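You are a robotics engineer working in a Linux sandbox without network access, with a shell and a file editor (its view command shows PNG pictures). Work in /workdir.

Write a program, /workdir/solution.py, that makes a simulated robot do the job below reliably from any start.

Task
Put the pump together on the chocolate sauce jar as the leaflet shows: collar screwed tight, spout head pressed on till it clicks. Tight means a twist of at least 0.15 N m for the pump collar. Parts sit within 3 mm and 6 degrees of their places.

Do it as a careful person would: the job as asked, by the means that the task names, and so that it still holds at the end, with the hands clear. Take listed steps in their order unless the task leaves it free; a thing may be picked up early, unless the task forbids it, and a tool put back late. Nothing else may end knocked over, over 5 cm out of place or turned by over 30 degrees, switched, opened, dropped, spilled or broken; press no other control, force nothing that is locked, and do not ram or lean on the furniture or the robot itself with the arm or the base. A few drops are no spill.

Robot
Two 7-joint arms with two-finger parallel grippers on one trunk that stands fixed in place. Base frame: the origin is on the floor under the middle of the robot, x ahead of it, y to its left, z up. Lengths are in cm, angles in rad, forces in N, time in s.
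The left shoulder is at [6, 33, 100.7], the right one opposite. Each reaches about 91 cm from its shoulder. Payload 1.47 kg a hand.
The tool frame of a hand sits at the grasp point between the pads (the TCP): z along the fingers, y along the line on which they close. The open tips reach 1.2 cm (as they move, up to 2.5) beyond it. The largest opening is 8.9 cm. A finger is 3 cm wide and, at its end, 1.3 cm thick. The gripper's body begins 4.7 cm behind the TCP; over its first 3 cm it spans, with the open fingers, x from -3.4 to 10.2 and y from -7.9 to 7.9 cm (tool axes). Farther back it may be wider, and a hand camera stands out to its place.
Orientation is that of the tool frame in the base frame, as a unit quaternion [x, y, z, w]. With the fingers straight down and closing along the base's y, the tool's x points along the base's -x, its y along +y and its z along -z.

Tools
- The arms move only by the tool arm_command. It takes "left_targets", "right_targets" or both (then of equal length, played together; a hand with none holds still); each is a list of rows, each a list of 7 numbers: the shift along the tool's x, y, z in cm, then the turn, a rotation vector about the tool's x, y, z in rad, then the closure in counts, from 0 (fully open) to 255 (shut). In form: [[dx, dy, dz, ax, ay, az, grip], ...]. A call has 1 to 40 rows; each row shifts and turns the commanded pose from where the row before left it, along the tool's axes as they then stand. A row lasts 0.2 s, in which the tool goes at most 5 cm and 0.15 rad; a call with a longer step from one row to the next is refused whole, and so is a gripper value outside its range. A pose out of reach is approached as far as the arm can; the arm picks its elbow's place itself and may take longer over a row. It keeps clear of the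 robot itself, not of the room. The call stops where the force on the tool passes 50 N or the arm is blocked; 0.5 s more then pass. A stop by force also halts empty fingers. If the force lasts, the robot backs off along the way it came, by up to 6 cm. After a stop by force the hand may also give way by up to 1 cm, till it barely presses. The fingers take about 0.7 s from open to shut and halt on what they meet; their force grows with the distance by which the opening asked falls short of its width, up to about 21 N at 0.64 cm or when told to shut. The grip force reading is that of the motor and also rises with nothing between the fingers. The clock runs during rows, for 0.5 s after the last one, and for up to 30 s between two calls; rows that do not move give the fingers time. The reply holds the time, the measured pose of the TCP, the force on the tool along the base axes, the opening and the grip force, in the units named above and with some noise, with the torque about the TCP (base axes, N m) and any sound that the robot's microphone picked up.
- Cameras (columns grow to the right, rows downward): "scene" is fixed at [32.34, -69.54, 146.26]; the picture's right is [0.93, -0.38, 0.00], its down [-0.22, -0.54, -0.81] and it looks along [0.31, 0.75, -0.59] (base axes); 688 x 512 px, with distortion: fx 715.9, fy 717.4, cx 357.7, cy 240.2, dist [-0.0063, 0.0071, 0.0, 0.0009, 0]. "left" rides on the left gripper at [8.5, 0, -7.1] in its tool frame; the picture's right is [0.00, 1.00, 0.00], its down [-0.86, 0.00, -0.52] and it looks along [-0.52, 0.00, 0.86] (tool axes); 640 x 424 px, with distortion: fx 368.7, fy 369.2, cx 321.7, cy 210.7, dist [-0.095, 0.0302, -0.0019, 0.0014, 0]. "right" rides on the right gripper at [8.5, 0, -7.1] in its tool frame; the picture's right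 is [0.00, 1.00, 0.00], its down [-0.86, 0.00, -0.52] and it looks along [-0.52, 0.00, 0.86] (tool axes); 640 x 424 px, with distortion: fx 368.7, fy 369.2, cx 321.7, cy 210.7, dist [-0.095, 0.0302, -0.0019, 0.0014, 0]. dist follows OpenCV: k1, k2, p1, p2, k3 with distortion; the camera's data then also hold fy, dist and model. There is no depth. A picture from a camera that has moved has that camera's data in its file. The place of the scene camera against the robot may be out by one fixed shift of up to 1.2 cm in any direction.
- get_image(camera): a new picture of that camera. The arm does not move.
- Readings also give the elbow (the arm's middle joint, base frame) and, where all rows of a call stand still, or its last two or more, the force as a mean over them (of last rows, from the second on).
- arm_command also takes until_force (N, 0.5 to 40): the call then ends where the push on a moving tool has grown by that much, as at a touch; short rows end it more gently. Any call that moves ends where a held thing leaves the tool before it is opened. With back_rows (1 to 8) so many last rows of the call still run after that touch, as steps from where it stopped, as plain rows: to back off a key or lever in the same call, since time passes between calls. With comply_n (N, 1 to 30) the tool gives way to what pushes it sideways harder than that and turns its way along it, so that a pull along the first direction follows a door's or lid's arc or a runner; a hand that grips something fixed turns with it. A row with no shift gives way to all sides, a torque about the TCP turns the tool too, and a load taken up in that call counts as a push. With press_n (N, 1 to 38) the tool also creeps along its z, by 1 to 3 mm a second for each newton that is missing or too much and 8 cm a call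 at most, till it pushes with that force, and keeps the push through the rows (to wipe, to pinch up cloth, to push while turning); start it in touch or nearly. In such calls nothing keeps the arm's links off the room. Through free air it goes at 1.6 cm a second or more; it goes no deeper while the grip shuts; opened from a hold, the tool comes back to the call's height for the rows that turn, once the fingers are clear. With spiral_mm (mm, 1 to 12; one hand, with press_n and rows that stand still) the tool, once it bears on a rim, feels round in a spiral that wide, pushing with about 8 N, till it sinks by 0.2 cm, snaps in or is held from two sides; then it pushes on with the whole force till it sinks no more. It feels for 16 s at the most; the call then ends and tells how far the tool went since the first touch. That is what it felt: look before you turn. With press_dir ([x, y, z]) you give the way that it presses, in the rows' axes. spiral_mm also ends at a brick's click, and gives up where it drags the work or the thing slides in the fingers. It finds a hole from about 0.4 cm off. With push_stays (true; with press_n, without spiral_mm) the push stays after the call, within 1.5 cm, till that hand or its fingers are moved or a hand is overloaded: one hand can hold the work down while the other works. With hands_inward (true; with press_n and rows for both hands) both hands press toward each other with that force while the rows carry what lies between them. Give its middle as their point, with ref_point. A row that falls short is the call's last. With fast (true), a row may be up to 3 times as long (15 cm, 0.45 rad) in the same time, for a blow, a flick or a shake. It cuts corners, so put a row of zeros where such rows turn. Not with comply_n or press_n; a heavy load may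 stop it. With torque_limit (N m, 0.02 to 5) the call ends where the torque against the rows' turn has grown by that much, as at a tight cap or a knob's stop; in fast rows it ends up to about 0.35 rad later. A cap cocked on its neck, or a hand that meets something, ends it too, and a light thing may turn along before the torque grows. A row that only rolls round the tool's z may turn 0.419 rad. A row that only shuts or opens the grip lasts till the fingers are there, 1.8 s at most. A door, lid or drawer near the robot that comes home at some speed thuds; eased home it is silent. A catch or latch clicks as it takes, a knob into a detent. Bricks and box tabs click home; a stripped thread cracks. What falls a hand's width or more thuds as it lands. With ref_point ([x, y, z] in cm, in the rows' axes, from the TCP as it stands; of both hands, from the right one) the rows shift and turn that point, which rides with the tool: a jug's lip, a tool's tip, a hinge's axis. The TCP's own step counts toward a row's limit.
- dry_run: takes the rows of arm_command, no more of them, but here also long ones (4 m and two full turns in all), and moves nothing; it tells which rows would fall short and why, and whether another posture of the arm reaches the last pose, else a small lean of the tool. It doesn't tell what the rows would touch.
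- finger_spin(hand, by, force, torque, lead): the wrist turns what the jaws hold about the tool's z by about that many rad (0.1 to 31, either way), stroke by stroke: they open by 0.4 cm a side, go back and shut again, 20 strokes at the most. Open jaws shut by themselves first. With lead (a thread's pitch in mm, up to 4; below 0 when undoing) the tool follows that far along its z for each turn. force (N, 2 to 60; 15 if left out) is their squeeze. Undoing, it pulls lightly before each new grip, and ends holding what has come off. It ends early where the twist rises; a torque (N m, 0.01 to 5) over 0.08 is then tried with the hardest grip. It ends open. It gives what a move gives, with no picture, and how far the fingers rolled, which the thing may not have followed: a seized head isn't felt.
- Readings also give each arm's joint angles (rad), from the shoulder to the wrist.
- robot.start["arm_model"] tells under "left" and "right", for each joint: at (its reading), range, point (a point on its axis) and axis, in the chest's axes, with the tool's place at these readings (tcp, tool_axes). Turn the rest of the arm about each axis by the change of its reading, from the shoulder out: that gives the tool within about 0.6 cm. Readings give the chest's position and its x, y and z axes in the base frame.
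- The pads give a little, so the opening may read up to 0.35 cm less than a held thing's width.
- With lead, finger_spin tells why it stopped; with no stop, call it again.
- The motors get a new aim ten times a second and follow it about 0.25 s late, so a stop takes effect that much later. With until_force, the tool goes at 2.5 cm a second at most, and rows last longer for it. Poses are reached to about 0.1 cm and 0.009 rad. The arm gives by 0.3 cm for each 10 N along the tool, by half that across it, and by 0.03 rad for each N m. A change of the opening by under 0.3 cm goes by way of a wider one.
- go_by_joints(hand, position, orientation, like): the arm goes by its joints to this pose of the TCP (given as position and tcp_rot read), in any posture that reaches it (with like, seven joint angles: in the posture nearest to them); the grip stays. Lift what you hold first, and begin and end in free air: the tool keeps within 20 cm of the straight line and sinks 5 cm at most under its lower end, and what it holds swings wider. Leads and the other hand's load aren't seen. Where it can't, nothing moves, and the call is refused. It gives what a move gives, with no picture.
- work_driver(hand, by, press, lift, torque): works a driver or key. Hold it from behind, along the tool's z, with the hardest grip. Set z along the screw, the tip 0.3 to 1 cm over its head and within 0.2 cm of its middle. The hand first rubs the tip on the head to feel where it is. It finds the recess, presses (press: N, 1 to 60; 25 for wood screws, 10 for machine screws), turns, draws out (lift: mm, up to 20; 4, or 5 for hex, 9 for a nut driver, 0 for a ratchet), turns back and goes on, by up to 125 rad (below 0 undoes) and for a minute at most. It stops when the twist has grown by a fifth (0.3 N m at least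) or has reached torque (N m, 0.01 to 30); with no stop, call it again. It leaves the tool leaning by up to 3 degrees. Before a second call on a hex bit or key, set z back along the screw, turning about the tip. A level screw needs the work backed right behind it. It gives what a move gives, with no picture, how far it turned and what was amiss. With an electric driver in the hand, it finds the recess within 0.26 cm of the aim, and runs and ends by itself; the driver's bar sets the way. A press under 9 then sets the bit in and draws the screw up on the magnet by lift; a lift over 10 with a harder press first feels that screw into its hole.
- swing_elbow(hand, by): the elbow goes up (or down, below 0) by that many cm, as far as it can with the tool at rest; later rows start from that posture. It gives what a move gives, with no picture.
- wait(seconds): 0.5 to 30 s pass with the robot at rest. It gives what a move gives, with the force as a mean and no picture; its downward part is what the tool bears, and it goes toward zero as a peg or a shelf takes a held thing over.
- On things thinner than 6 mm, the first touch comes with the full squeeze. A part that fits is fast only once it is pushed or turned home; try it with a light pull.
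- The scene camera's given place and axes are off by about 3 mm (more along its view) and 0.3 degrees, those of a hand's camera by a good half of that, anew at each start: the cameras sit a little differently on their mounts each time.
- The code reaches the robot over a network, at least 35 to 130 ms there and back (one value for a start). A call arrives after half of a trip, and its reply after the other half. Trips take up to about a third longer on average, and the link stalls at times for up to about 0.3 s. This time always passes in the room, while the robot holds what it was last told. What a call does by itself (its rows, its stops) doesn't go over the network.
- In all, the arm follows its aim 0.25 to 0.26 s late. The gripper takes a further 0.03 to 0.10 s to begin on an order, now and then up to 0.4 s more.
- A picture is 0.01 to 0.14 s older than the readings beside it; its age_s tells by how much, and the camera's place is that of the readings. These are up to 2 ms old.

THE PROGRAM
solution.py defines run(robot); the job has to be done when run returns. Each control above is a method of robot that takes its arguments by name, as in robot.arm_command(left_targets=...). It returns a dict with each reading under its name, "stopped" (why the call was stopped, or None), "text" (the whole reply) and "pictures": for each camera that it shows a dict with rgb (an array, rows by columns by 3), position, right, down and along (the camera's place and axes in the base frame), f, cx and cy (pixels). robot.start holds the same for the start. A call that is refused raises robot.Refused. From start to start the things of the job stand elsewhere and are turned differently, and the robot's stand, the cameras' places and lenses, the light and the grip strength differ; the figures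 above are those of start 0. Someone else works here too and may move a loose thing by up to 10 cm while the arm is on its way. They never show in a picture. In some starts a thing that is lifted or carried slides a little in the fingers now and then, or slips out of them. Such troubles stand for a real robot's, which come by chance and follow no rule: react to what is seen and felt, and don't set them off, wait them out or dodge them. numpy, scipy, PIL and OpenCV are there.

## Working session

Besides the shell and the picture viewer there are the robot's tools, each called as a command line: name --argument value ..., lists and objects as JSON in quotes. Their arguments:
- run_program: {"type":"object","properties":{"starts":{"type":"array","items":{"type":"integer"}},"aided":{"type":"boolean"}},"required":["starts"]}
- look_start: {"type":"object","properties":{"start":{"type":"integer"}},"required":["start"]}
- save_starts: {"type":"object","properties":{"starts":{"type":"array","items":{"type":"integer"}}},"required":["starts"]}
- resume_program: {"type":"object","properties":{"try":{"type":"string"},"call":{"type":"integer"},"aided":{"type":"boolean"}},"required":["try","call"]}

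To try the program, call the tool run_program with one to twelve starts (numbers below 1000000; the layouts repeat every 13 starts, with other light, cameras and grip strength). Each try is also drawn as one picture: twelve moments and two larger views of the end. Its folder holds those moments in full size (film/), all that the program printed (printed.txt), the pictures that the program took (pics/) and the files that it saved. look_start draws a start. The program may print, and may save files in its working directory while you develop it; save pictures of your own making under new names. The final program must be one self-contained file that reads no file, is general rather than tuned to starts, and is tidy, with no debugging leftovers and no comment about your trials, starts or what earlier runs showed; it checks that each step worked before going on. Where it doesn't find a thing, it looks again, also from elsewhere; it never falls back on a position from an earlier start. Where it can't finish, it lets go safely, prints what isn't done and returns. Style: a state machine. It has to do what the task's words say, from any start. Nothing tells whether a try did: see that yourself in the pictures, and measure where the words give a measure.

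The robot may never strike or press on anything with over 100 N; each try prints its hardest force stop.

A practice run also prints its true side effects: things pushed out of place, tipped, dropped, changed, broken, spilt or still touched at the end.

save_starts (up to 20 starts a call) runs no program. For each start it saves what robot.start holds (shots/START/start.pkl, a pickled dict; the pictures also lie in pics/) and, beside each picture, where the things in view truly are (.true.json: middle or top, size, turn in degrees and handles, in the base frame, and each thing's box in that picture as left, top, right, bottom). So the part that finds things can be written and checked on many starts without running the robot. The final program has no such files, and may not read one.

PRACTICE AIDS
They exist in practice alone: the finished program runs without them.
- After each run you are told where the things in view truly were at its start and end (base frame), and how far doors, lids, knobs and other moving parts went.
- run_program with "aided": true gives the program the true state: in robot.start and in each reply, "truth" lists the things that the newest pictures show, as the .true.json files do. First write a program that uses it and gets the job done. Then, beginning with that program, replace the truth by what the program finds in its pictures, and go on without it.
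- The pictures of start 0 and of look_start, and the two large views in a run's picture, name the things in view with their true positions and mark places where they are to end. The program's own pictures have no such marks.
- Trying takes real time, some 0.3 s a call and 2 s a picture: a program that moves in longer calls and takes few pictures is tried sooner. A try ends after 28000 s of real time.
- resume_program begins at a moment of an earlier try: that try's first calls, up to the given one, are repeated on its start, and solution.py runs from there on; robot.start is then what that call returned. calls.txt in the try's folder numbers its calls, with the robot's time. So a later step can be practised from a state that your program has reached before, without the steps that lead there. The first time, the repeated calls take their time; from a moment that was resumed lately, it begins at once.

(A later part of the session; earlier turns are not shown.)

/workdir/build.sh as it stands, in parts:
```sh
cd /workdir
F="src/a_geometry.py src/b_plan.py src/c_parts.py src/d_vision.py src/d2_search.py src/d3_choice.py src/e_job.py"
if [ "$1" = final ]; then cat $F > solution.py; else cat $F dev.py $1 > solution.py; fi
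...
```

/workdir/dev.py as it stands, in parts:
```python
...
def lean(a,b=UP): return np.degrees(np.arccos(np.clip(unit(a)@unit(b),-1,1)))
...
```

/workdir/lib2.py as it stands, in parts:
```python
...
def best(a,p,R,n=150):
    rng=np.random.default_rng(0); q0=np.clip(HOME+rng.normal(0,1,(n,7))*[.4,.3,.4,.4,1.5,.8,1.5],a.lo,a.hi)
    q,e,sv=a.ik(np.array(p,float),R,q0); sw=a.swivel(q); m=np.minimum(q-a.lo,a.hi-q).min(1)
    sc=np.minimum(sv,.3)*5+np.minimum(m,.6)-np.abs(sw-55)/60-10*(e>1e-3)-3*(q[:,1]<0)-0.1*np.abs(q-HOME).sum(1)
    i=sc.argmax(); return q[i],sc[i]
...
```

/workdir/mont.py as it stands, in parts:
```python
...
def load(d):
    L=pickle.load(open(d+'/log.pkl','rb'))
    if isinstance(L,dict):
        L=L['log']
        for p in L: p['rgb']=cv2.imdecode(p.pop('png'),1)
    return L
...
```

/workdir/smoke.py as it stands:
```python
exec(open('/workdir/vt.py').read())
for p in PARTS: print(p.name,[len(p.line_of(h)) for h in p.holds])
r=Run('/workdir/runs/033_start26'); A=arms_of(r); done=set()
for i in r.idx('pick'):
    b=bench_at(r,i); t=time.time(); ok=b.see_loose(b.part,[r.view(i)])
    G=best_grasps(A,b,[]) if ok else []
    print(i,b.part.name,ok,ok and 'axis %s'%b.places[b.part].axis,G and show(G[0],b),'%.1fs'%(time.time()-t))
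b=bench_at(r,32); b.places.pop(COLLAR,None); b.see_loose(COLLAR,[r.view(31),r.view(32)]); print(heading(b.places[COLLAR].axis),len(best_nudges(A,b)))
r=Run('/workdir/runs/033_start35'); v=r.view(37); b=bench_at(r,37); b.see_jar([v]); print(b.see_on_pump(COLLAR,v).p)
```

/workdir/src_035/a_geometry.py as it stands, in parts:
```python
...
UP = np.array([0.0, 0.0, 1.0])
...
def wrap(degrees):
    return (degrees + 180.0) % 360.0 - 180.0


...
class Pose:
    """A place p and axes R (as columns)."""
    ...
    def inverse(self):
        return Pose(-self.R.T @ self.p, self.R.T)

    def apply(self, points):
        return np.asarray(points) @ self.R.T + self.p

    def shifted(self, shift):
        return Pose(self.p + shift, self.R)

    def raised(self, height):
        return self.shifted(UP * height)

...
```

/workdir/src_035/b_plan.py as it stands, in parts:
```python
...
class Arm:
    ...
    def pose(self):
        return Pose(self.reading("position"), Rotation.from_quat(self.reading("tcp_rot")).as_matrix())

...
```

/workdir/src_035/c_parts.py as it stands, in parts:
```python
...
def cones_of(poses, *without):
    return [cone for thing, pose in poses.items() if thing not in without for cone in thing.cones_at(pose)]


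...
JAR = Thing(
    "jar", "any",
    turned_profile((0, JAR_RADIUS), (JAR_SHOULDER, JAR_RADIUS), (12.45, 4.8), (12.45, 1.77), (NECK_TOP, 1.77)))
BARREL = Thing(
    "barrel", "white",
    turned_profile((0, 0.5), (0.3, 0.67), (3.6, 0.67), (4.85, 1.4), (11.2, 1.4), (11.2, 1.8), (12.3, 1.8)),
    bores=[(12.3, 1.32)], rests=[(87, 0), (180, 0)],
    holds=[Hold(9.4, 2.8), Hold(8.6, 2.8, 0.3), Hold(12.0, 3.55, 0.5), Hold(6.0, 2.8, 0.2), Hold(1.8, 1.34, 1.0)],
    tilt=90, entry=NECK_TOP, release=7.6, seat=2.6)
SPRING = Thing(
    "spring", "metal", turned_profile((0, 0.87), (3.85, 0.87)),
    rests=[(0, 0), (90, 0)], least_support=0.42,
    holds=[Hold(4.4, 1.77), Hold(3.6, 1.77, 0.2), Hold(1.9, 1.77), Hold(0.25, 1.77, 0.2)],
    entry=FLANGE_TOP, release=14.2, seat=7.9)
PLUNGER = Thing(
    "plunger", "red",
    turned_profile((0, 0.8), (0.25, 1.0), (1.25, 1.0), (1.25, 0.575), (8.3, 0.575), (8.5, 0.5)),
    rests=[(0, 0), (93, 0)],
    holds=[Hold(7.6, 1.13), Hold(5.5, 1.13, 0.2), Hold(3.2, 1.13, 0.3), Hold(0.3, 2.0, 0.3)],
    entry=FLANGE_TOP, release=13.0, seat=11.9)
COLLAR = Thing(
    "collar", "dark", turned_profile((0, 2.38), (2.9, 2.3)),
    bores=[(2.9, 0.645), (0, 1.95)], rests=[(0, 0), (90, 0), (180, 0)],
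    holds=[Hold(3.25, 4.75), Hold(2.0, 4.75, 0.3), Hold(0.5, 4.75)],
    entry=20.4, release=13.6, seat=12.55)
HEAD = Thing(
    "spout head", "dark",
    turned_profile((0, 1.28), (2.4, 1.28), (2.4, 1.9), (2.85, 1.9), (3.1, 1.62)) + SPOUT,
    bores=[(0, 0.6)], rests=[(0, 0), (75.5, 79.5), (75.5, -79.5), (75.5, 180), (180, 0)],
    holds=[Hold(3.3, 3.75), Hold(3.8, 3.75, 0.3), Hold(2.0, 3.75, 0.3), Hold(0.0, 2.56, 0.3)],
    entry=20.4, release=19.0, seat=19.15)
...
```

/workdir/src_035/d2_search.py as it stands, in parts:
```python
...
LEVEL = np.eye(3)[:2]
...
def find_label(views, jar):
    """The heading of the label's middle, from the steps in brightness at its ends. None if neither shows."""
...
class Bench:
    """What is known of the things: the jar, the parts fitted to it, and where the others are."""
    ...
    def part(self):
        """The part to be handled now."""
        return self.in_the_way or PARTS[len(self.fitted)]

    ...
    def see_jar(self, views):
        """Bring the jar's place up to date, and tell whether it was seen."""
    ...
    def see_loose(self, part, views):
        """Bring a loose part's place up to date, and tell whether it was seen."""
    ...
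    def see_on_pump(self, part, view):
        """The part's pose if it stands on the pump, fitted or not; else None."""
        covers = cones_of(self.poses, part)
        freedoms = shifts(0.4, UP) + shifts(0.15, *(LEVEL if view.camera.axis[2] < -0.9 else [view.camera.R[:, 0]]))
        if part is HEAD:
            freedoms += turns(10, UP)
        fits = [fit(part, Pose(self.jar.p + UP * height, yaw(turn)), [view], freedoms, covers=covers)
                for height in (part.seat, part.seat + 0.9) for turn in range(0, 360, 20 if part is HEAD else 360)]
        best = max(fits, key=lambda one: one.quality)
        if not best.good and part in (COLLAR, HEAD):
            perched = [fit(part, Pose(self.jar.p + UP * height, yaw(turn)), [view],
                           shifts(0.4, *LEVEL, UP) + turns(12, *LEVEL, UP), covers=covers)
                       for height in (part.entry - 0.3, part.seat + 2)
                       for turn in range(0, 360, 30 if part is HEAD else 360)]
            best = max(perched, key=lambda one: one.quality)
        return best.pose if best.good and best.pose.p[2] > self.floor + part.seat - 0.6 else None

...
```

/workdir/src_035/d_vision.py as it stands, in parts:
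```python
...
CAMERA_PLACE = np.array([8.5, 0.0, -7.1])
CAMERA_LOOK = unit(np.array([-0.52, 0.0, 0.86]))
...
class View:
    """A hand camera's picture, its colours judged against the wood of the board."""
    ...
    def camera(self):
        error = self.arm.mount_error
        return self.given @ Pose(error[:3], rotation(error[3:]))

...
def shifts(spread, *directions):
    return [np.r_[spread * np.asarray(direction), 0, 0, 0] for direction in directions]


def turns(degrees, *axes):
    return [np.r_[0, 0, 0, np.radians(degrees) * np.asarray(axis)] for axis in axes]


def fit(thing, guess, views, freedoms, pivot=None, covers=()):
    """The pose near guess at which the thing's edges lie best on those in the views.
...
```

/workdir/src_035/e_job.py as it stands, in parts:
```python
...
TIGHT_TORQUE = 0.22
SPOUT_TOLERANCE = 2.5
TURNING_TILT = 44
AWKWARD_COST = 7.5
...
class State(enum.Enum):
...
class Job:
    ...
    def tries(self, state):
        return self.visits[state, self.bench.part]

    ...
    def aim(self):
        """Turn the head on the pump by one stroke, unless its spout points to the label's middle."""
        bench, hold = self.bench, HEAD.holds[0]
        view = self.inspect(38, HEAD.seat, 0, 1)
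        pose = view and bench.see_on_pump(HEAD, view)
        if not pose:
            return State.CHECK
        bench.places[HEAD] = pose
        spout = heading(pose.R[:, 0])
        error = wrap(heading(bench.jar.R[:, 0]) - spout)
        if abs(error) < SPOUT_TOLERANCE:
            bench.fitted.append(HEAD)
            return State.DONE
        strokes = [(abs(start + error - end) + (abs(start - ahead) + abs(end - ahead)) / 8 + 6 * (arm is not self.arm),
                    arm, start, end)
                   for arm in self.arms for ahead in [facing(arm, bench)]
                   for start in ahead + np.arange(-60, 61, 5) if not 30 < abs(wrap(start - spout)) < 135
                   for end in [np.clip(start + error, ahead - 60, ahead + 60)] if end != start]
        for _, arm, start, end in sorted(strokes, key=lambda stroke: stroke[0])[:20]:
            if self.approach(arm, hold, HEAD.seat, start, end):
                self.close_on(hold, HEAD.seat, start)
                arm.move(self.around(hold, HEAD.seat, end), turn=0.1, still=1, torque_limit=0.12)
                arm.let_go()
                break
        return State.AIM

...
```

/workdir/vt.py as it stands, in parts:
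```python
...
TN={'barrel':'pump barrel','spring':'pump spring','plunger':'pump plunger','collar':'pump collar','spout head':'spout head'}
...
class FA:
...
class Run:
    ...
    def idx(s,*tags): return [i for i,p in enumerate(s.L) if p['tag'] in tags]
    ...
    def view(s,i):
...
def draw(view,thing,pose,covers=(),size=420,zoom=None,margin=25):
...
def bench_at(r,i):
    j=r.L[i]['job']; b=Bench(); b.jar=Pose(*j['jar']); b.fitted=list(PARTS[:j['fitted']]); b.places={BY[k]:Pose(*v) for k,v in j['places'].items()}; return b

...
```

run_program --starts '[49,50,51,52,53,54,55,56,57,58,59,60]'

```text
start 49: the program ran to its end; ended at 716 s after 440 calls; force stops 0; side effects: none; picture: runs/035_start49/film.png
truly, at the start (base frame, cm): pump barrel middle [73.6, 21.2, 76.3], turned -123.0 degrees; pump spring middle [60.7, 15.0, 76.8], turned -13.0 degrees; pump plunger middle [62.5, 10.0, 79.0], turned -90.0 degrees; pump collar middle [59.0, -19.0, 76.2], turned 139.0 degrees; spout head middle [69.2, -34.0, 76.3], turned 96.0 degrees; chocolate sauce jar middle [69.5, -4.0, 81.7], turned -90.0 degrees
truly, at the end (base frame, cm): pump plunger middle [69.4, -4.0, 90.9], turned -138.0 degrees; pump collar middle [69.4, -4.0, 88.8], turned 147.0 degrees; spout head middle [67.2, -3.7, 95.4], turned -99.0 degrees

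start 50: the program ran to its end; ended at 752 s after 479 calls; force stops 0; side effects: none; picture: runs/035_start50/film.png
truly, at the start (base frame, cm): pump barrel middle [57.4, -3.8, 76.3], turned -180.0 degrees; pump spring middle [67.2, 25.9, 76.8], turned -35.0 degrees; pump plunger middle [62.5, 10.0, 79.0], turned -90.0 degrees; pump collar middle [73.3, -19.0, 76.2], turned -118.0 degrees; spout head middle [56.2, -21.4, 76.3], turned 51.0 degrees
truly, at the end (base frame, cm): pump plunger middle [70.0, -4.0, 90.9], turned -132.0 degrees; pump collar middle [69.9, -4.0, 88.8], turned -120.0 degrees; spout head middle [67.8, -3.7, 95.5], turned -98.0 degrees

start 51: the program ran to its end; ended at 757 s after 442 calls; force stops 0; side effects: none; picture: runs/035_start51/film.png
truly, at the start (base frame, cm): pump barrel middle [61.6, 3.3, 76.2], turned -80.0 degrees; pump spring middle [64.5, -4.6, 76.8], turned -178.0 degrees; pump plunger middle [67.5, 10.0, 79.0], turned -90.0 degrees; pump collar middle [71.1, -15.1, 76.2], turned -109.0 degrees; spout head middle [75.0, -25.8, 76.3], turned 105.0 degrees; chocolate sauce jar middle [74.5, -4.0, 81.7], turned -90.0 degrees
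truly, at the end (base frame, cm): pump plunger middle [74.1, -4.2, 90.9], turned -66.0 degrees; pump collar middle [74.1, -4.3, 88.8], turned -143.0 degrees; spout head middle [71.9, -4.0, 95.5], turned -97.0 degrees

start 52: the program ran to its end; ended at 703 s after 439 calls; force stops 0; side effects: none; picture: runs/035_start52/film.png
truly, at the start (base frame, cm): pump barrel middle [67.7, -9.6, 76.3], turned 143.0 degrees; pump spring middle [55.9, 9.7, 76.8], turned -17.0 degrees; pump plunger middle [62.5, 20.0, 79.0], turned -90.0 degrees; pump collar middle [73.6, -24.6, 76.2], turned -16.0 degrees; spout head middle [56.0, 3.3, 76.3], turned -75.0 degrees
truly, at the end (base frame, cm): pump plunger middle [70.1, 6.4, 90.9], turned -117.0 degrees; pump collar middle [70.1, 6.3, 88.8], turned 1.0 degrees; spout head middle [67.9, 6.7, 95.4], turned -98.0 degrees

start 53: the program ran to its end; ended at 785 s after 494 calls; force stops 0; side effects: none; picture: runs/035_start53/film.png
truly, at the start (base frame, cm): pump barrel middle [69.2, 30.6, 76.3], turned -115.0 degrees; pump spring middle [68.4, 19.3, 76.8], turned -32.0 degrees; pump plunger middle [67.5, 15.0, 79.0], turned -90.0 degrees; pump collar middle [61.6, 12.2, 76.2], turned -50.0 degrees; spout head middle [65.7, -25.6, 76.3], turned -11.0 degrees
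truly, at the end (base frame, cm): pump plunger middle [74.7, 1.3, 90.9], turned -155.0 degrees; pump collar middle [74.6, 1.3, 88.8], turned -87.0 degrees; spout head middle [72.5, 1.6, 95.5], turned -100.0 degrees

start 54: the program ran to its end; ended at 683 s after 426 calls; force stops 0; side effects: none; picture: runs/035_start54/film.png
truly, at the start (base frame, cm): pump barrel middle [62.0, 26.6, 76.3], turned -122.0 degrees; pump spring middle [61.0, 19.5, 76.8], turned 99.0 degrees; pump plunger middle [67.5, 20.0, 79.0], turned -90.0 degrees; pump collar middle [71.9, -19.2, 76.2], turned -12.0 degrees; spout head middle [62.1, 5.5, 76.3], turned 110.0 degrees; chocolate sauce jar middle [74.5, 6.0, 81.7], turned -90.0 degrees
truly, at the end (base frame, cm): pump plunger middle [74.4, 5.8, 90.9], turned 172.0 degrees; pump collar middle [74.4, 5.8, 88.8], turned 2.0 degrees; spout head middle [72.2, 6.0, 95.5], turned -97.0 degrees

start 55: the program ran to its end; ended at 971 s after 572 calls; force stops 0; side effects: none; picture: runs/035_start55/film.png
truly, at the start (base frame, cm): pump barrel middle [67.8, 27.6, 76.3], turned 44.0 degrees; pump spring middle [55.1, 10.4, 76.8], turned 111.0 degrees; pump plunger middle [62.5, 15.0, 79.0], turned -90.0 degrees; pump collar middle [56.9, -2.2, 76.2], turned 125.0 degrees; spout head middle [63.0, -25.1, 76.3], turned -132.0 degrees; chocolate sauce jar middle [69.5, 1.0, 81.7], turned -90.0 degrees
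truly, at the end (base frame, cm): pump plunger middle [70.0, 1.0, 90.9], turned -25.0 degrees; pump collar middle [69.9, 0.9, 88.8], turned 136.0 degrees; spout head middle [67.8, 1.3, 95.5], turned -99.0 degrees

start 56: the program ran to its end; ended at 721 s after 455 calls; force stops 0; side effects: none; picture: runs/035_start56/film.png
truly, at the start (base frame, cm): pump barrel middle [57.0, -4.8, 76.3], turned -168.0 degrees; pump spring middle [74.1, 10.5, 76.8], turned 99.0 degrees; pump plunger middle [62.5, 15.0, 79.0], turned -90.0 degrees; pump collar middle [68.7, -18.8, 76.2], turned 135.0 degrees; spout head middle [71.7, -30.8, 76.3], turned -92.0 degrees
truly, at the end (base frame, cm): pump plunger middle [69.9, 0.8, 90.9], turned -133.0 degrees; pump collar middle [69.9, 0.8, 88.8], turned 128.0 degrees; spout head middle [67.7, 1.2, 95.4], turned -100.0 degrees

start 57: the program ran to its end; ended at 768 s after 491 calls; force stops 0; side effects: none; picture: runs/035_start57/film.png
truly, at the start (base frame, cm): pump barrel middle [57.0, -8.5, 76.2], turned -75.0 degrees; pump spring middle [59.0, 26.9, 76.8], turned -86.0 degrees; pump plunger middle [62.5, 10.0, 79.0], turned -90.0 degrees; pump collar middle [66.7, -25.4, 76.2], turned -136.0 degrees; spout head middle [55.8, -23.2, 76.3], turned -177.0 degrees; chocolate sauce jar middle [69.5, -4.0, 81.7], turned -90.0 degrees
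truly, at the end (base frame, cm): pump plunger middle [68.9, -3.3, 90.9], turned -130.0 degrees; pump collar middle [68.9, -3.2, 88.8], turned -158.0 degrees; spout head middle [66.7, -3.0, 95.5], turned -96.0 degrees

start 58: the program ran to its end; ended at 659 s after 398 calls; force stops 0; side effects: none; picture: runs/035_start58/film.png
truly, at the start (base frame, cm): pump barrel middle [63.3, 46.8, 76.3], turned -58.0 degrees; pump spring middle [74.8, 36.9, 76.8], turned -3.0 degrees; pump plunger middle [62.5, 30.0, 79.0], turned -90.0 degrees; pump collar middle [77.8, 1.4, 76.2], turned 52.0 degrees; spout head middle [69.8, -7.9, 76.3], turned 90.0 degrees
truly, at the end (base frame, cm): pump plunger middle [69.2, 16.5, 90.9], turned -50.0 degrees; pump collar middle [69.3, 16.4, 88.8], turned 8.0 degrees; spout head middle [67.1, 17.0, 95.5], turned -104.0 degrees

start 59: the program ran to its end; ended at 717 s after 456 calls; force stops 0; side effects: none; picture: runs/035_start59/film.png
truly, at the start (base frame, cm): pump barrel middle [68.3, 34.4, 76.3], turned 148.0 degrees; pump spring middle [58.2, 18.8, 76.8], turned 135.0 degrees; pump plunger middle [62.5, 25.0, 79.0], turned -90.0 degrees; pump collar middle [81.3, -7.3, 76.2], turned -165.0 degrees; spout head middle [56.0, 8.8, 76.3], turned -92.0 degrees; chocolate sauce jar middle [69.5, 11.0, 81.7], turned -90.0 degrees
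truly, at the end (base frame, cm): pump plunger middle [69.8, 10.8, 90.9], turned -121.0 degrees; pump collar middle [69.8, 10.8, 88.8], turned -150.0 degrees; spout head middle [67.6, 11.2, 95.4], turned -99.0 degrees

start 60: the program ran to its end; ended at 728 s after 453 calls; force stops 0; side effects: none; picture: runs/035_start60/film.png
truly, at the start (base frame, cm): pump barrel middle [63.7, -1.2, 76.3], turned -151.0 degrees; pump spring middle [61.6, 15.1, 76.8], turned 160.0 degrees; pump plunger middle [67.5, 15.0, 79.0], turned -90.0 degrees; pump collar middle [73.0, -9.8, 76.2], turned 88.0 degrees; spout head middle [63.7, -12.3, 76.3], turned 102.0 degrees; chocolate sauce jar middle [74.5, 1.0, 81.7], turned -90.0 degrees
truly, at the end (base frame, cm): pump plunger middle [75.0, 1.1, 90.9], turned -168.0 degrees; pump collar middle [75.0, 1.1, 88.8], turned 41.0 degrees; spout head middle [72.8, 1.3, 95.5], turned -96.0 degrees
```

```bash
cd /workdir; wc -c runs/035_start*/printed.txt | head -14; ls runs/035_start55 runs/035_start55/film; ls runs/035_start55/pics | tail -5; sed -n '1,4p' runs/035_start55/calls.txt | cut -c1-250; grep -n -i "torque\|press_n" runs/035_start55/calls.txt | tail -6 | cut -c1-300
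```

```text
0 runs/035_start49/printed.txt
0 runs/035_start50/printed.txt
0 runs/035_start51/printed.txt
0 runs/035_start52/printed.txt
0 runs/035_start53/printed.txt
0 runs/035_start54/printed.txt
0 runs/035_start55/printed.txt
0 runs/035_start56/printed.txt
0 runs/035_start57/printed.txt
0 runs/035_start58/printed.txt
0 runs/035_start59/printed.txt
0 runs/035_start60/printed.txt
0 total
runs/035_start55:
calls.txt
film
film.png
pics
printed.txt
solution.py

runs/035_start55/film:
00_0s.png
01_36s.png
02_69s.png
03_105s.png
04_153s.png
05_217s.png
06_301s.png
07_456s.png
08_625s.png
09_731s.png
10_858s.png
11_971s.png
606_left.png
616_right.json
616_right.png
627_right.json
627_right.png
1 2.1 s arm_command
2 3.3 s go_by_joints
3 4.5 s go_by_joints
4 5.7 s go_by_joints
```

View /workdir/runs/035_start55/film.png

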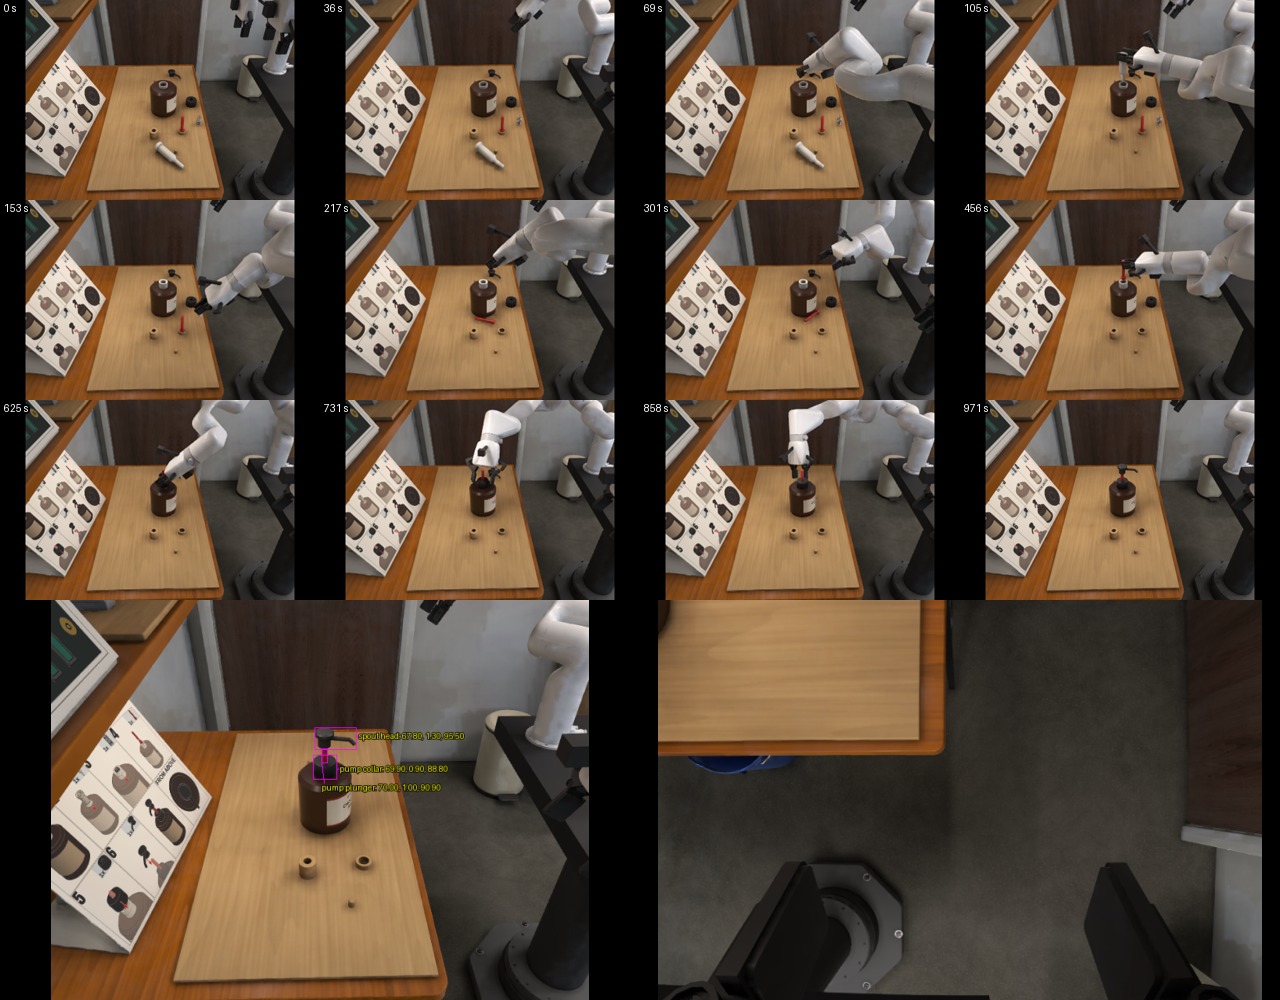

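```bash
cd /workdir && cat runs/035_start55/pics/627_right.json | head -c 900; echo; cat > verify.py <<'E'
exec(open('/workdir/vt.py').read())
import json
from PIL import Image
def picture(f):
    j=json.load(open(f)); j['rgb']=np.array(Image.open(f[:-4]+'png').convert('RGB')); return j
def view_of(f):
    p=picture(f); a,o=FA('l'),FA('r'); a.other,o.other=o,a
    C=Pose(p['position'],np.c_[p['right'],p['down'],p['along']])
    M=Pose(CAMERA_PLACE,np.c_[[0,1,0],np.cross(CAMERA_LOOK,[0,1,0]),CAMERA_LOOK])
    a.pose=C@M.inverse(); a.opening=o.opening=8.89; o.pose=a.pose.shifted(-a.pose.axis*100)
    v=View(a,p); v.rgb=p['rgb']; return v,a.pose
E
python3 - <<'E'
exec(open('/workdir/verify.py').read())
print(sorted(os.listdir('/workdir/runs/035_start55/pics'))[:8])
E
```

```text
{"position": [67.48, -0.1, 117.8], "right": [0.474, -0.8806, 0.0012], "down": [-0.8741, -0.4707, -0.1197], "along": [0.106, 0.0556, -0.9928], "f": 368.7, "cx": 321.7, "cy": 210.7, "fy": 369.2, "dist": [-0.095, 0.0302, -0.0019, 0.0014, 0], "model": "radial", "age_s": 0.038}
['000_left.json', '000_left.png', '000_right.json', '000_right.png', '000_scene.json', '000_scene.png', '014_left.json', '014_left.png']
```

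```bash
cd /workdir && cat > v2.py <<'E'
exec(open('/workdir/verify.py').read())
# usage: v2.py RUN start:x:y:headyaw ...
ims=[]; ends=[]
for a in sys.argv[2:]:
    s,x,y,hy=a.split(':'); d=f'/workdir/runs/{sys.argv[1]}_start{s}'
    F=sorted(f for f in glob.glob(d+'/pics/*.json') if 'scene' not in f and 'true' not in f and '/000_' not in f)
    jar=Pose([float(x),float(y),74.8]); kinds=''; last=None
    for f in F:
        v,T=view_of(f); tilt=lean(T.axis,-UP)
        k='S' if abs(T.p[2]-105.8)<2.2 and abs(tilt-40)<1.5 else 'x' if abs(tilt-88)<1 else 'c' if abs(tilt-75)<1 and T.p[2]>92 else 'p' if T.p[2]<94 else '.'
        kinds+=k
        if k=='c': last=v
    J=fit(JAR,jar,[last],shifts(.3,*LEVEL,UP)).pose; lab=find_label([last],J)
    print(s,kinds,'label %.1f spout %.0f diff %.1f'%(wrap(lab-180),float(hy)+90,wrap(float(hy)-90-lab)))
    e=cv2.imread(sorted(glob.glob(d+'/film/*.png'))[-1]); ends.append((s,e,v.rgb[...,::-1]))
rows=[]
for s,e,t in ends:
    h,w=e.shape[:2]; e=cv2.resize(e[int(h*.2):int(h*.75),int(w*.3):int(w*.75)],(240,220),interpolation=cv2.INTER_CUBIC); t=cv2.resize(t[80:330,195:445],(220,220))
    im=np.hstack([e,t]); cv2.putText(im,s,(4,16),0,.6,(0,255,255),2); rows.append(im)
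while len(rows)%3: rows.append(rows[0]*0)
cv2.imwrite('v/a.png',np.vstack([np.hstack(rows[k:k+3]) for k in range(0,len(rows),3)]))
E
python3 v2.py 035 49:69.4:-4:-99 50:69.9:-4:-98 51:74.1:-4.3:-97 52:70.1:6.3:-98 53:74.6:1.3:-100 54:74.4:5.8:-97 55:69.9:0.9:-99 56:69.9:0.8:-100 57:68.9:-3.2:-96 58:69.3:16.4:-104 59:69.8:10.8:-99 60:75:1.1:-96
```

```text
49 SS..c..cp.x.cp.x..p.x.cp.x.cpppppcp.x.c.. label -9.4 spout -9 diff 0.4
50 SS..c..cpcxccp.x..p.x.cp.x.cpppppcpSSp.x.c.. label -8.3 spout -8 diff 0.3
51 SS..c..cp.x.cp.x..p.x.cpcSSp.x.cpppppcp.x.c.. label -6.7 spout -7 diff -0.3
52 SS..c..cp.x.cp.x..p.x.cp.x.cpppppcpp.x.c.. label -7.6 spout -8 diff -0.4
53 SS..c..cp.x..x.cp.x..p.x.c..x..x.cp.x.cpppppcp.x.c.. label -9.9 spout -10 diff -0.1
54 SS..c..cpcxccp.x..p.x.cp.x.cpppppcp.x.c.. label -7.5 spout -7 diff 0.5
55 SS..c..cp.x.cp.x..pcSSpcSSSSpSSpcxccp.x.cpppppcpcSSp.x.c.. label -9.9 spout -9 diff 0.9
56 SS..c..cp.x.cp.x..p.x.cpp.x.cpppppcp.x.c.. label -10.0 spout -10 diff -0.0
57 SS..c..cpSSSSpSSp.x.cp.x..p.x.cp.x.cpppppcp.x.c. label -9.4 spout -6 diff 3.4
58 SS..c..cp.x.cp.x..p.x.cp.x.cpppppcp.x.c.. label -13.3 spout -14 diff -0.7
59 SS..c..cp.x.cp.x..p.x.cp.x.cpppppcpSSp.x.c. label -10.3 spout -9 diff 1.3
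60 SS..c..cpcxccp.x..p.x.cp.x.cpppppcp.x.c.. label -6.4 spout -6 diff 0.4
```

View /workdir/v/a.png

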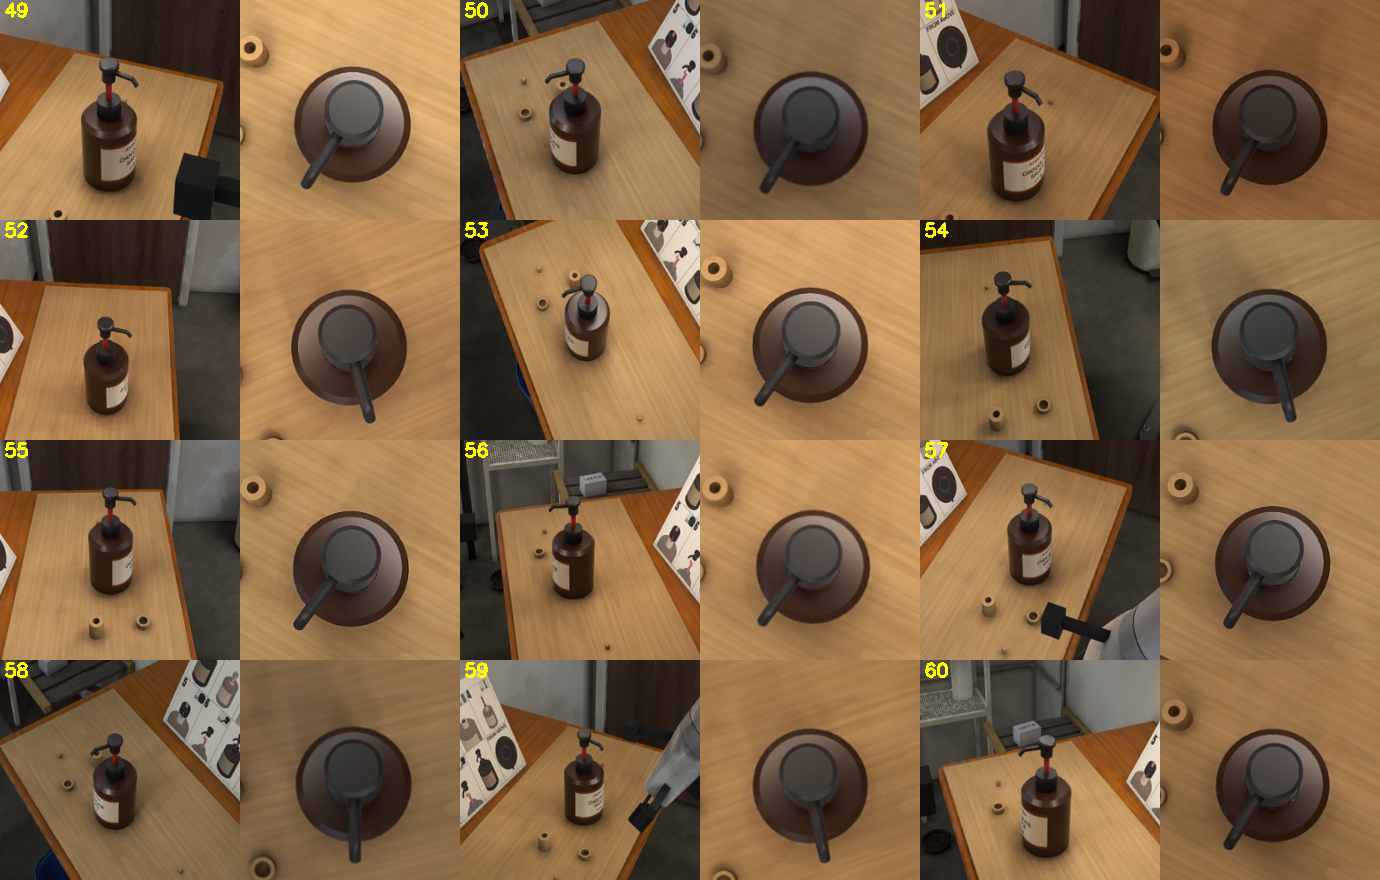

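```bash
cd /workdir && cat > v3.py <<'E'
import sys,glob,cv2,numpy as np
d,a,b=sys.argv[1],int(sys.argv[2]),int(sys.argv[3]); W=int(sys.argv[4]) if len(sys.argv)>4 else 4
F=sorted(f for f in glob.glob(f'/workdir/runs/{d}/pics/*.png') if 'scene' not in f and '/000_' not in f)[a:b]
R=[]
for f in F:
    im=cv2.resize(cv2.imread(f),(352,233),interpolation=cv2.INTER_AREA); cv2.putText(im,f.split('/')[-1][:-4],(4,16),0,.5,(0,255,255),1); R.append(im)
while len(R)%W: R.append(R[0]*0)
cv2.imwrite('/workdir/v/a.png',np.vstack([np.hstack(R[k:k+W]) for k in range(0,len(R),W)]))
E
python3 v3.py 035_start53 18 34; cp v/a.png v/b.png; python3 v3.py 035_start57 7 19
```

```text
(no output)
```

View /workdir/v/b.png

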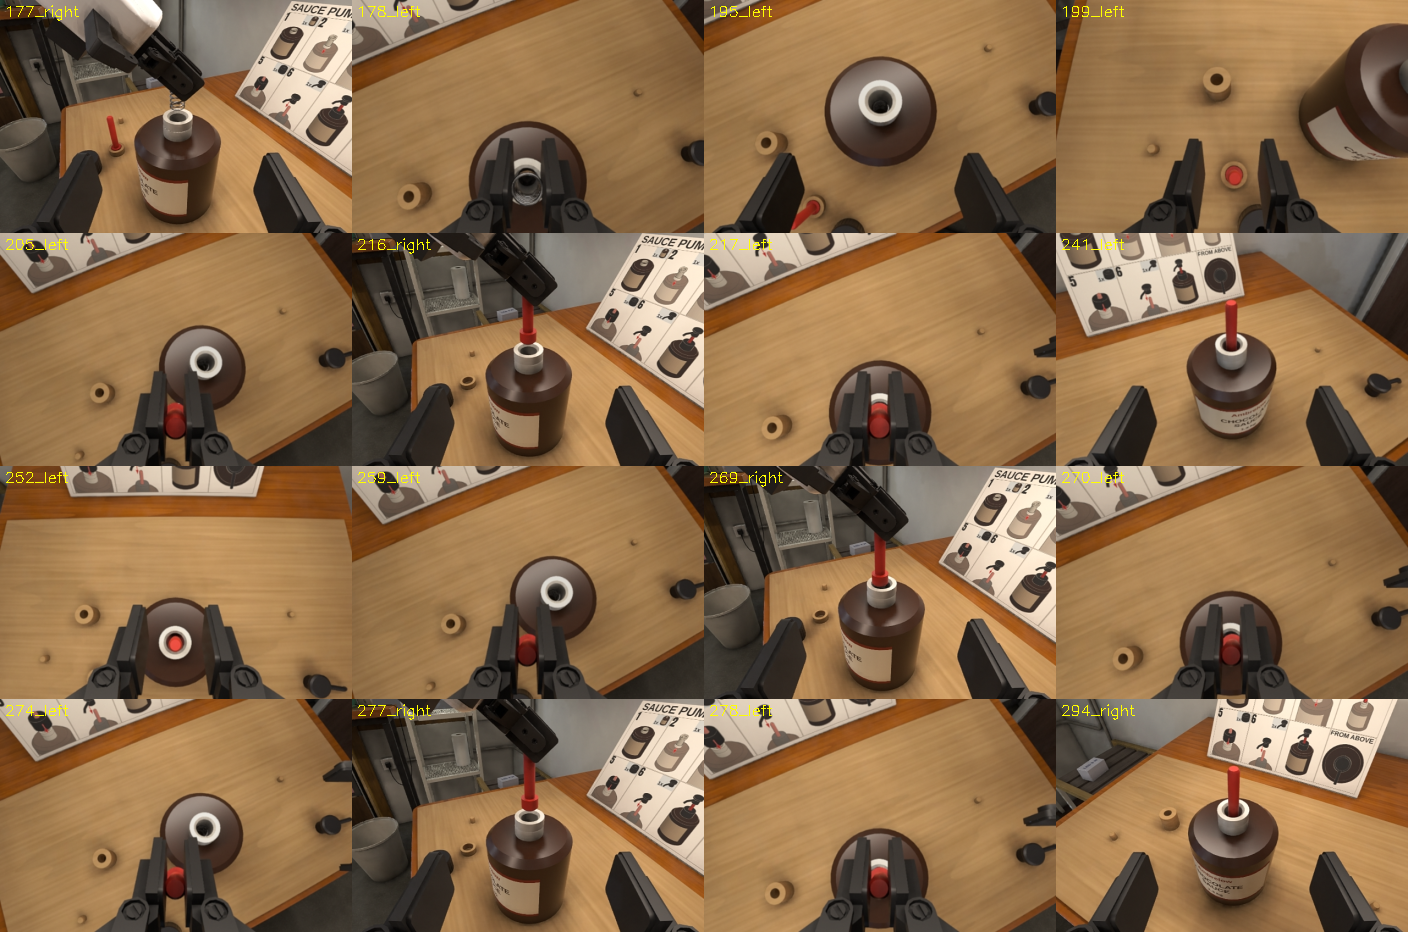

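View /workdir/v/a.png

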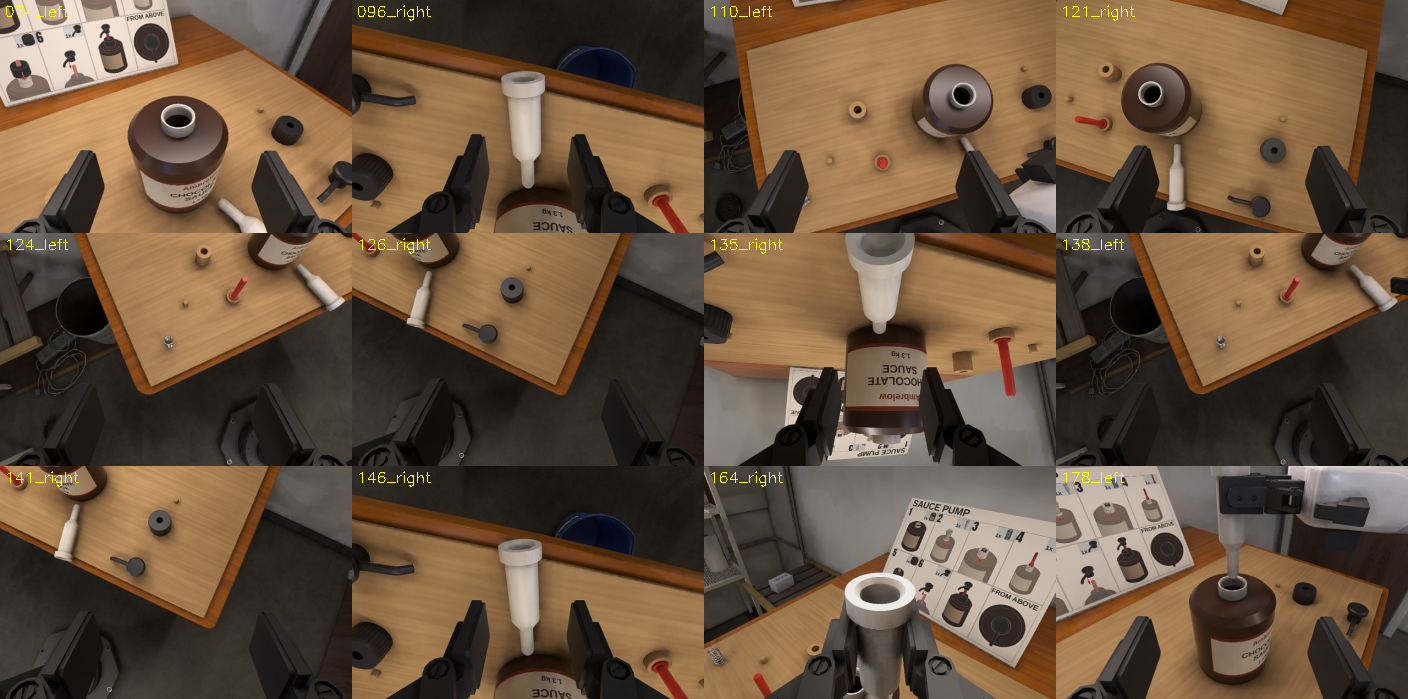

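```bash
cd /workdir && sed -n '84,150p' runs/035_start57/calls.txt | awk '{printf "%s:%s:%s ",$1,$2,substr($4,1,2)}'; echo; cat > t15.py <<'E'
exec(open('/workdir/verify.py').read())
ims=[]
for n in ('241_left','294_right'):
    v,T=view_of(f'/workdir/runs/035_start53/pics/{n}.json'); b=Bench(); b.jar=Pose([74.5,1,74.8]); b.fitted=[BARREL,SPRING]; b.see_jar([v])
    for h in (0,.45,.9):
        f=fit(PLUNGER,b.jar.raised(PLUNGER.seat+h),[v],shifts(.4,UP)+shifts(.15,v.camera.R[:,0]),covers=cones_of(b.poses)); print(n,h,f.pose.p-b.jar.p-UP*PLUNGER.seat,'%.2f %.2f'%(f.support,f.detail))
    P=b.see_on_pump(PLUNGER,v); ims.append(draw(v,PLUNGER,P,cones_of(b.poses),size=330))
b=Bench(); b.jar=Pose([69.5,-4,74.8])
V=[view_of(f'/workdir/runs/035_start57/pics/{n}.json')[0] for n in('110_left','121_right')]
print(b.see_loose(BARREL,V)); P=b.places[BARREL]; print(P.apply(BARREL.middle),lean(P.axis))
for n in ('096_right','146_right'):
    v,T=view_of(f'/workdir/runs/035_start57/pics/{n}.json'); b.places[BARREL]=P
    f=fit(BARREL,P,[v],shifts(.4,*LEVEL)+turns(6,UP),P.apply(BARREL.middle),cones_of(b.poses,BARREL)); print(n,f.support,f.detail,f.pose.apply(BARREL.middle),T.p)
    ims.append(draw(v,BARREL,f.pose,cones_of(b.poses,BARREL),size=330))
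cv2.imwrite('v/a.png',np.hstack(ims)[...,::-1])
E
python3 t15.py
```

```text
84:110.6:ar 85:112.0:go 86:113.1:go 87:114.2:go 88:115.2:go 89:116.5:go 90:117.2:ar 91:117.3:ge 92:119.1:go 93:120.4:go 94:121.7:go 95:123.2:go 96:124.6:go 97:125.9:go 98:126.7:ar 99:127.8:ar 100:127.9:ge 101:136.4:ar 102:136.5:ge 103:139.1:ar 104:139.1:ge 105:145.0:ar 106:146.2:ar 107:147.9:go 108:149.2:go 109:150.4:go 110:151.6:go 111:152.4:ar 112:152.4:ge 113:155.8:ar 114:155.8:ge 115:161.4:ar 116:162.6:ar 117:162.6:ge 118:171.8:ar 119:172.9:ar 120:178.3:ar 121:178.3:ge 122:180.6:ar 123:183.6:ar 124:184.5:ar 125:185.7:ar 126:187.2:ar 127:190.2:ar 128:191.3:go 129:192.3:go 130:193.4:go 131:194.5:go 132:195.6:go 133:196.8:go 134:197.9:go 135:198.9:go 136:199.7:ar 137:199.7:ge 138:203.8:ar 139:205.2:go 140:206.2:go 141:207.2:go 142:208.4:go 143:209.5:go 144:210.6:go 145:211.7:go 146:213.0:go 147:214.8:go 148:216.3:ar 149:216.4:ge 150:216.9:ge 
241_left 0 [-0.01 -0.02  0.13] 0.92 0.50
241_left 0.45 [-0.01 -0.01  0.14] 0.92 0.50
241_left 0.9 [-0.01 -0.01  0.82] 0.69 0.50
294_right 0 [ 0.02 -0.05  0.05] 0.96 0.50
294_right 0.45 [ 0.02 -0.05  0.05] 0.96 0.50
294_right 0.9 [ 0.02 -0.05  0.92] 0.69 0.75
True
[57.08 -8.23 76.33] 87.0
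096_right 0.8373493975903614 0.5 [56.65 -8.6  76.33] [53.71 -8.96 84.67]
146_right 0.8571428571428571 0.5268817204301075 [56.65 -8.59 76.33] [53.57 -8.85 84.66]
```

View /workdir/v/a.png

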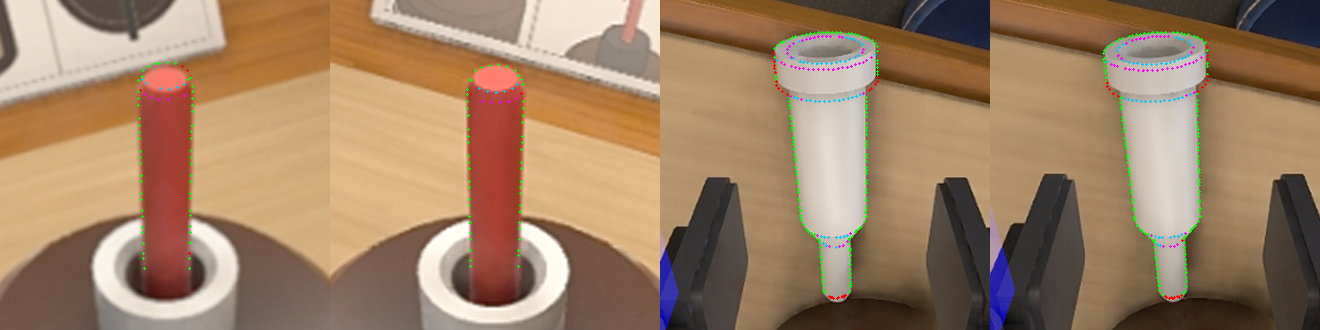

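```bash
cd /workdir && sed -n '70,84p' runs/035_start57/calls.txt | awk '{printf "%s:%s:%s ",$1,$2,substr($4,1,2)}'; echo; cat > t16.py <<'E'
exec(open('/workdir/vt.py').read())
out=[]
for d in sorted(glob.glob('/workdir/runs/03[0-3]_start*'))[int(sys.argv[1])::2]:
  if not os.path.exists(d+'/log.pkl'): continue
  r=Run(d)
  for i in r.idx('check'):
    L=r.L[i]; b=bench_at(r,i); part=b.part
    if part in(SPRING,HEAD) or TN[part.name] not in L['seen']: continue
    t=L['truth'][TN[part.name]]; proud=t['centre'][2]-part.length/2-74.8-part.seat
    if not -.3<proud<1.2: continue
    v=r.view(i)
    if not b.see_jar([v]): continue
    F=[fit(part,b.jar.raised(h),[v],shifts(.4,UP)+shifts(.15,v.camera.R[:,0]),covers=cones_of(b.poses,part)) for h in (part.seat,part.seat+.9)]
    out.append((part.name,d[-11:],i,proud,[(f.pose.p[2]-b.floor-part.seat,f.support,f.detail,(~f.traces[0].outline).sum() if f.traces else 0) for f in F]))
pickle.dump(out,open('/tmp/C%s'%sys.argv[1],'wb'))
E
(python3 t16.py 0 & python3 t16.py 1; wait) 2>&1 | tail; python3 - <<'E'
import pickle,numpy as np
np.set_printoptions(precision=2,suppress=True,linewidth=200)
O=pickle.load(open('/tmp/C0','rb'))+pickle.load(open('/tmp/C1','rb'))
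for k in ('barrel','plunger','collar'):
    M=[];E=[]
    for o in O:
        if o[0]!=k: continue
        a,b=sorted(o[4],key=lambda f:abs(f[0]-o[3])); E.append(a[0]-o[3])
        if abs(b[0]-o[3])>.3:
            q=lambda f,n:f[1]+f[2]*max(f[3],12)/max(f[3],n)/2
            M.append([a[1]-b[1],q(a,12)-q(b,12),q(a,30)-q(b,30),a[3]])
    M=np.array(M); print(k,len(E),'err',np.percentile(E,[0,50,100]),'rivals',len(M),len(M) and (M.min(0),np.median(M,0)))
E
```

```text
70:91.8:ar 71:93.0:ar 72:94.8:go 73:96.3:go 74:97.5:go 75:98.8:go 76:100.0:go 77:101.3:go 78:102.1:ar 79:102.1:ge 80:103.8:ar 81:106.8:ar 82:108.3:ar 83:109.2:ar 84:110.6:ar 
barrel 24 err [-0.06  0.    0.1 ] rivals 0 0
plunger 24 err [-0.22 -0.02  0.15] rivals 23 (array([ 0.2 ,  0.02,  0.14, 11.  ]), array([ 0.3 ,  0.31,  0.3 , 12.  ]))
collar 47 err [-0.06 -0.02 -0.  ] rivals 0 0
```

```bash
cd /workdir && python3 - <<'E'
def sub(f,a,b):
    p='src/'+f if '/' not in f else f; s=open(p).read(); assert s.count(a)==1,(f,a,s.count(a)); open(p,'w').write(s.replace(a,b))
sub('d2_search.py','''        best = max(fits, key=lambda one: one.quality)
        if not best.good and part in (COLLAR, HEAD):''','''        best = max(fits, key=lambda one: one.quality if part is HEAD else one.support)
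        if not best.good and part in (COLLAR, HEAD):''')
sub('e_job.py','SPOUT_TOLERANCE = 2.5\n','SPOUT_TOLERANCE = (1.5, 3.5)  # degrees, at the first look and after many strokes\n')
sub('e_job.py','if abs(error) < SPOUT_TOLERANCE:','if abs(error) < np.interp(self.tries(State.AIM), (1, 5), SPOUT_TOLERANCE):')
E
python3 smoke.py | tail -3; python3 t15.py | head -3; bash build.sh
```

```text
59 spout head True axis [0. 0. 1.] l c0.2 FIT t45 h3.3 d0.0 w3.8 o2.2 az-5 lean45 side0 10.8s
59.607250080046455 0
[69.56 -4.04 87.3 ]
241_left 0 [-0.01 -0.02  0.13] 0.92 0.50
241_left 0.45 [-0.01 -0.01  0.14] 0.92 0.50
241_left 0.9 [-0.01 -0.01  0.82] 0.69 0.50
```

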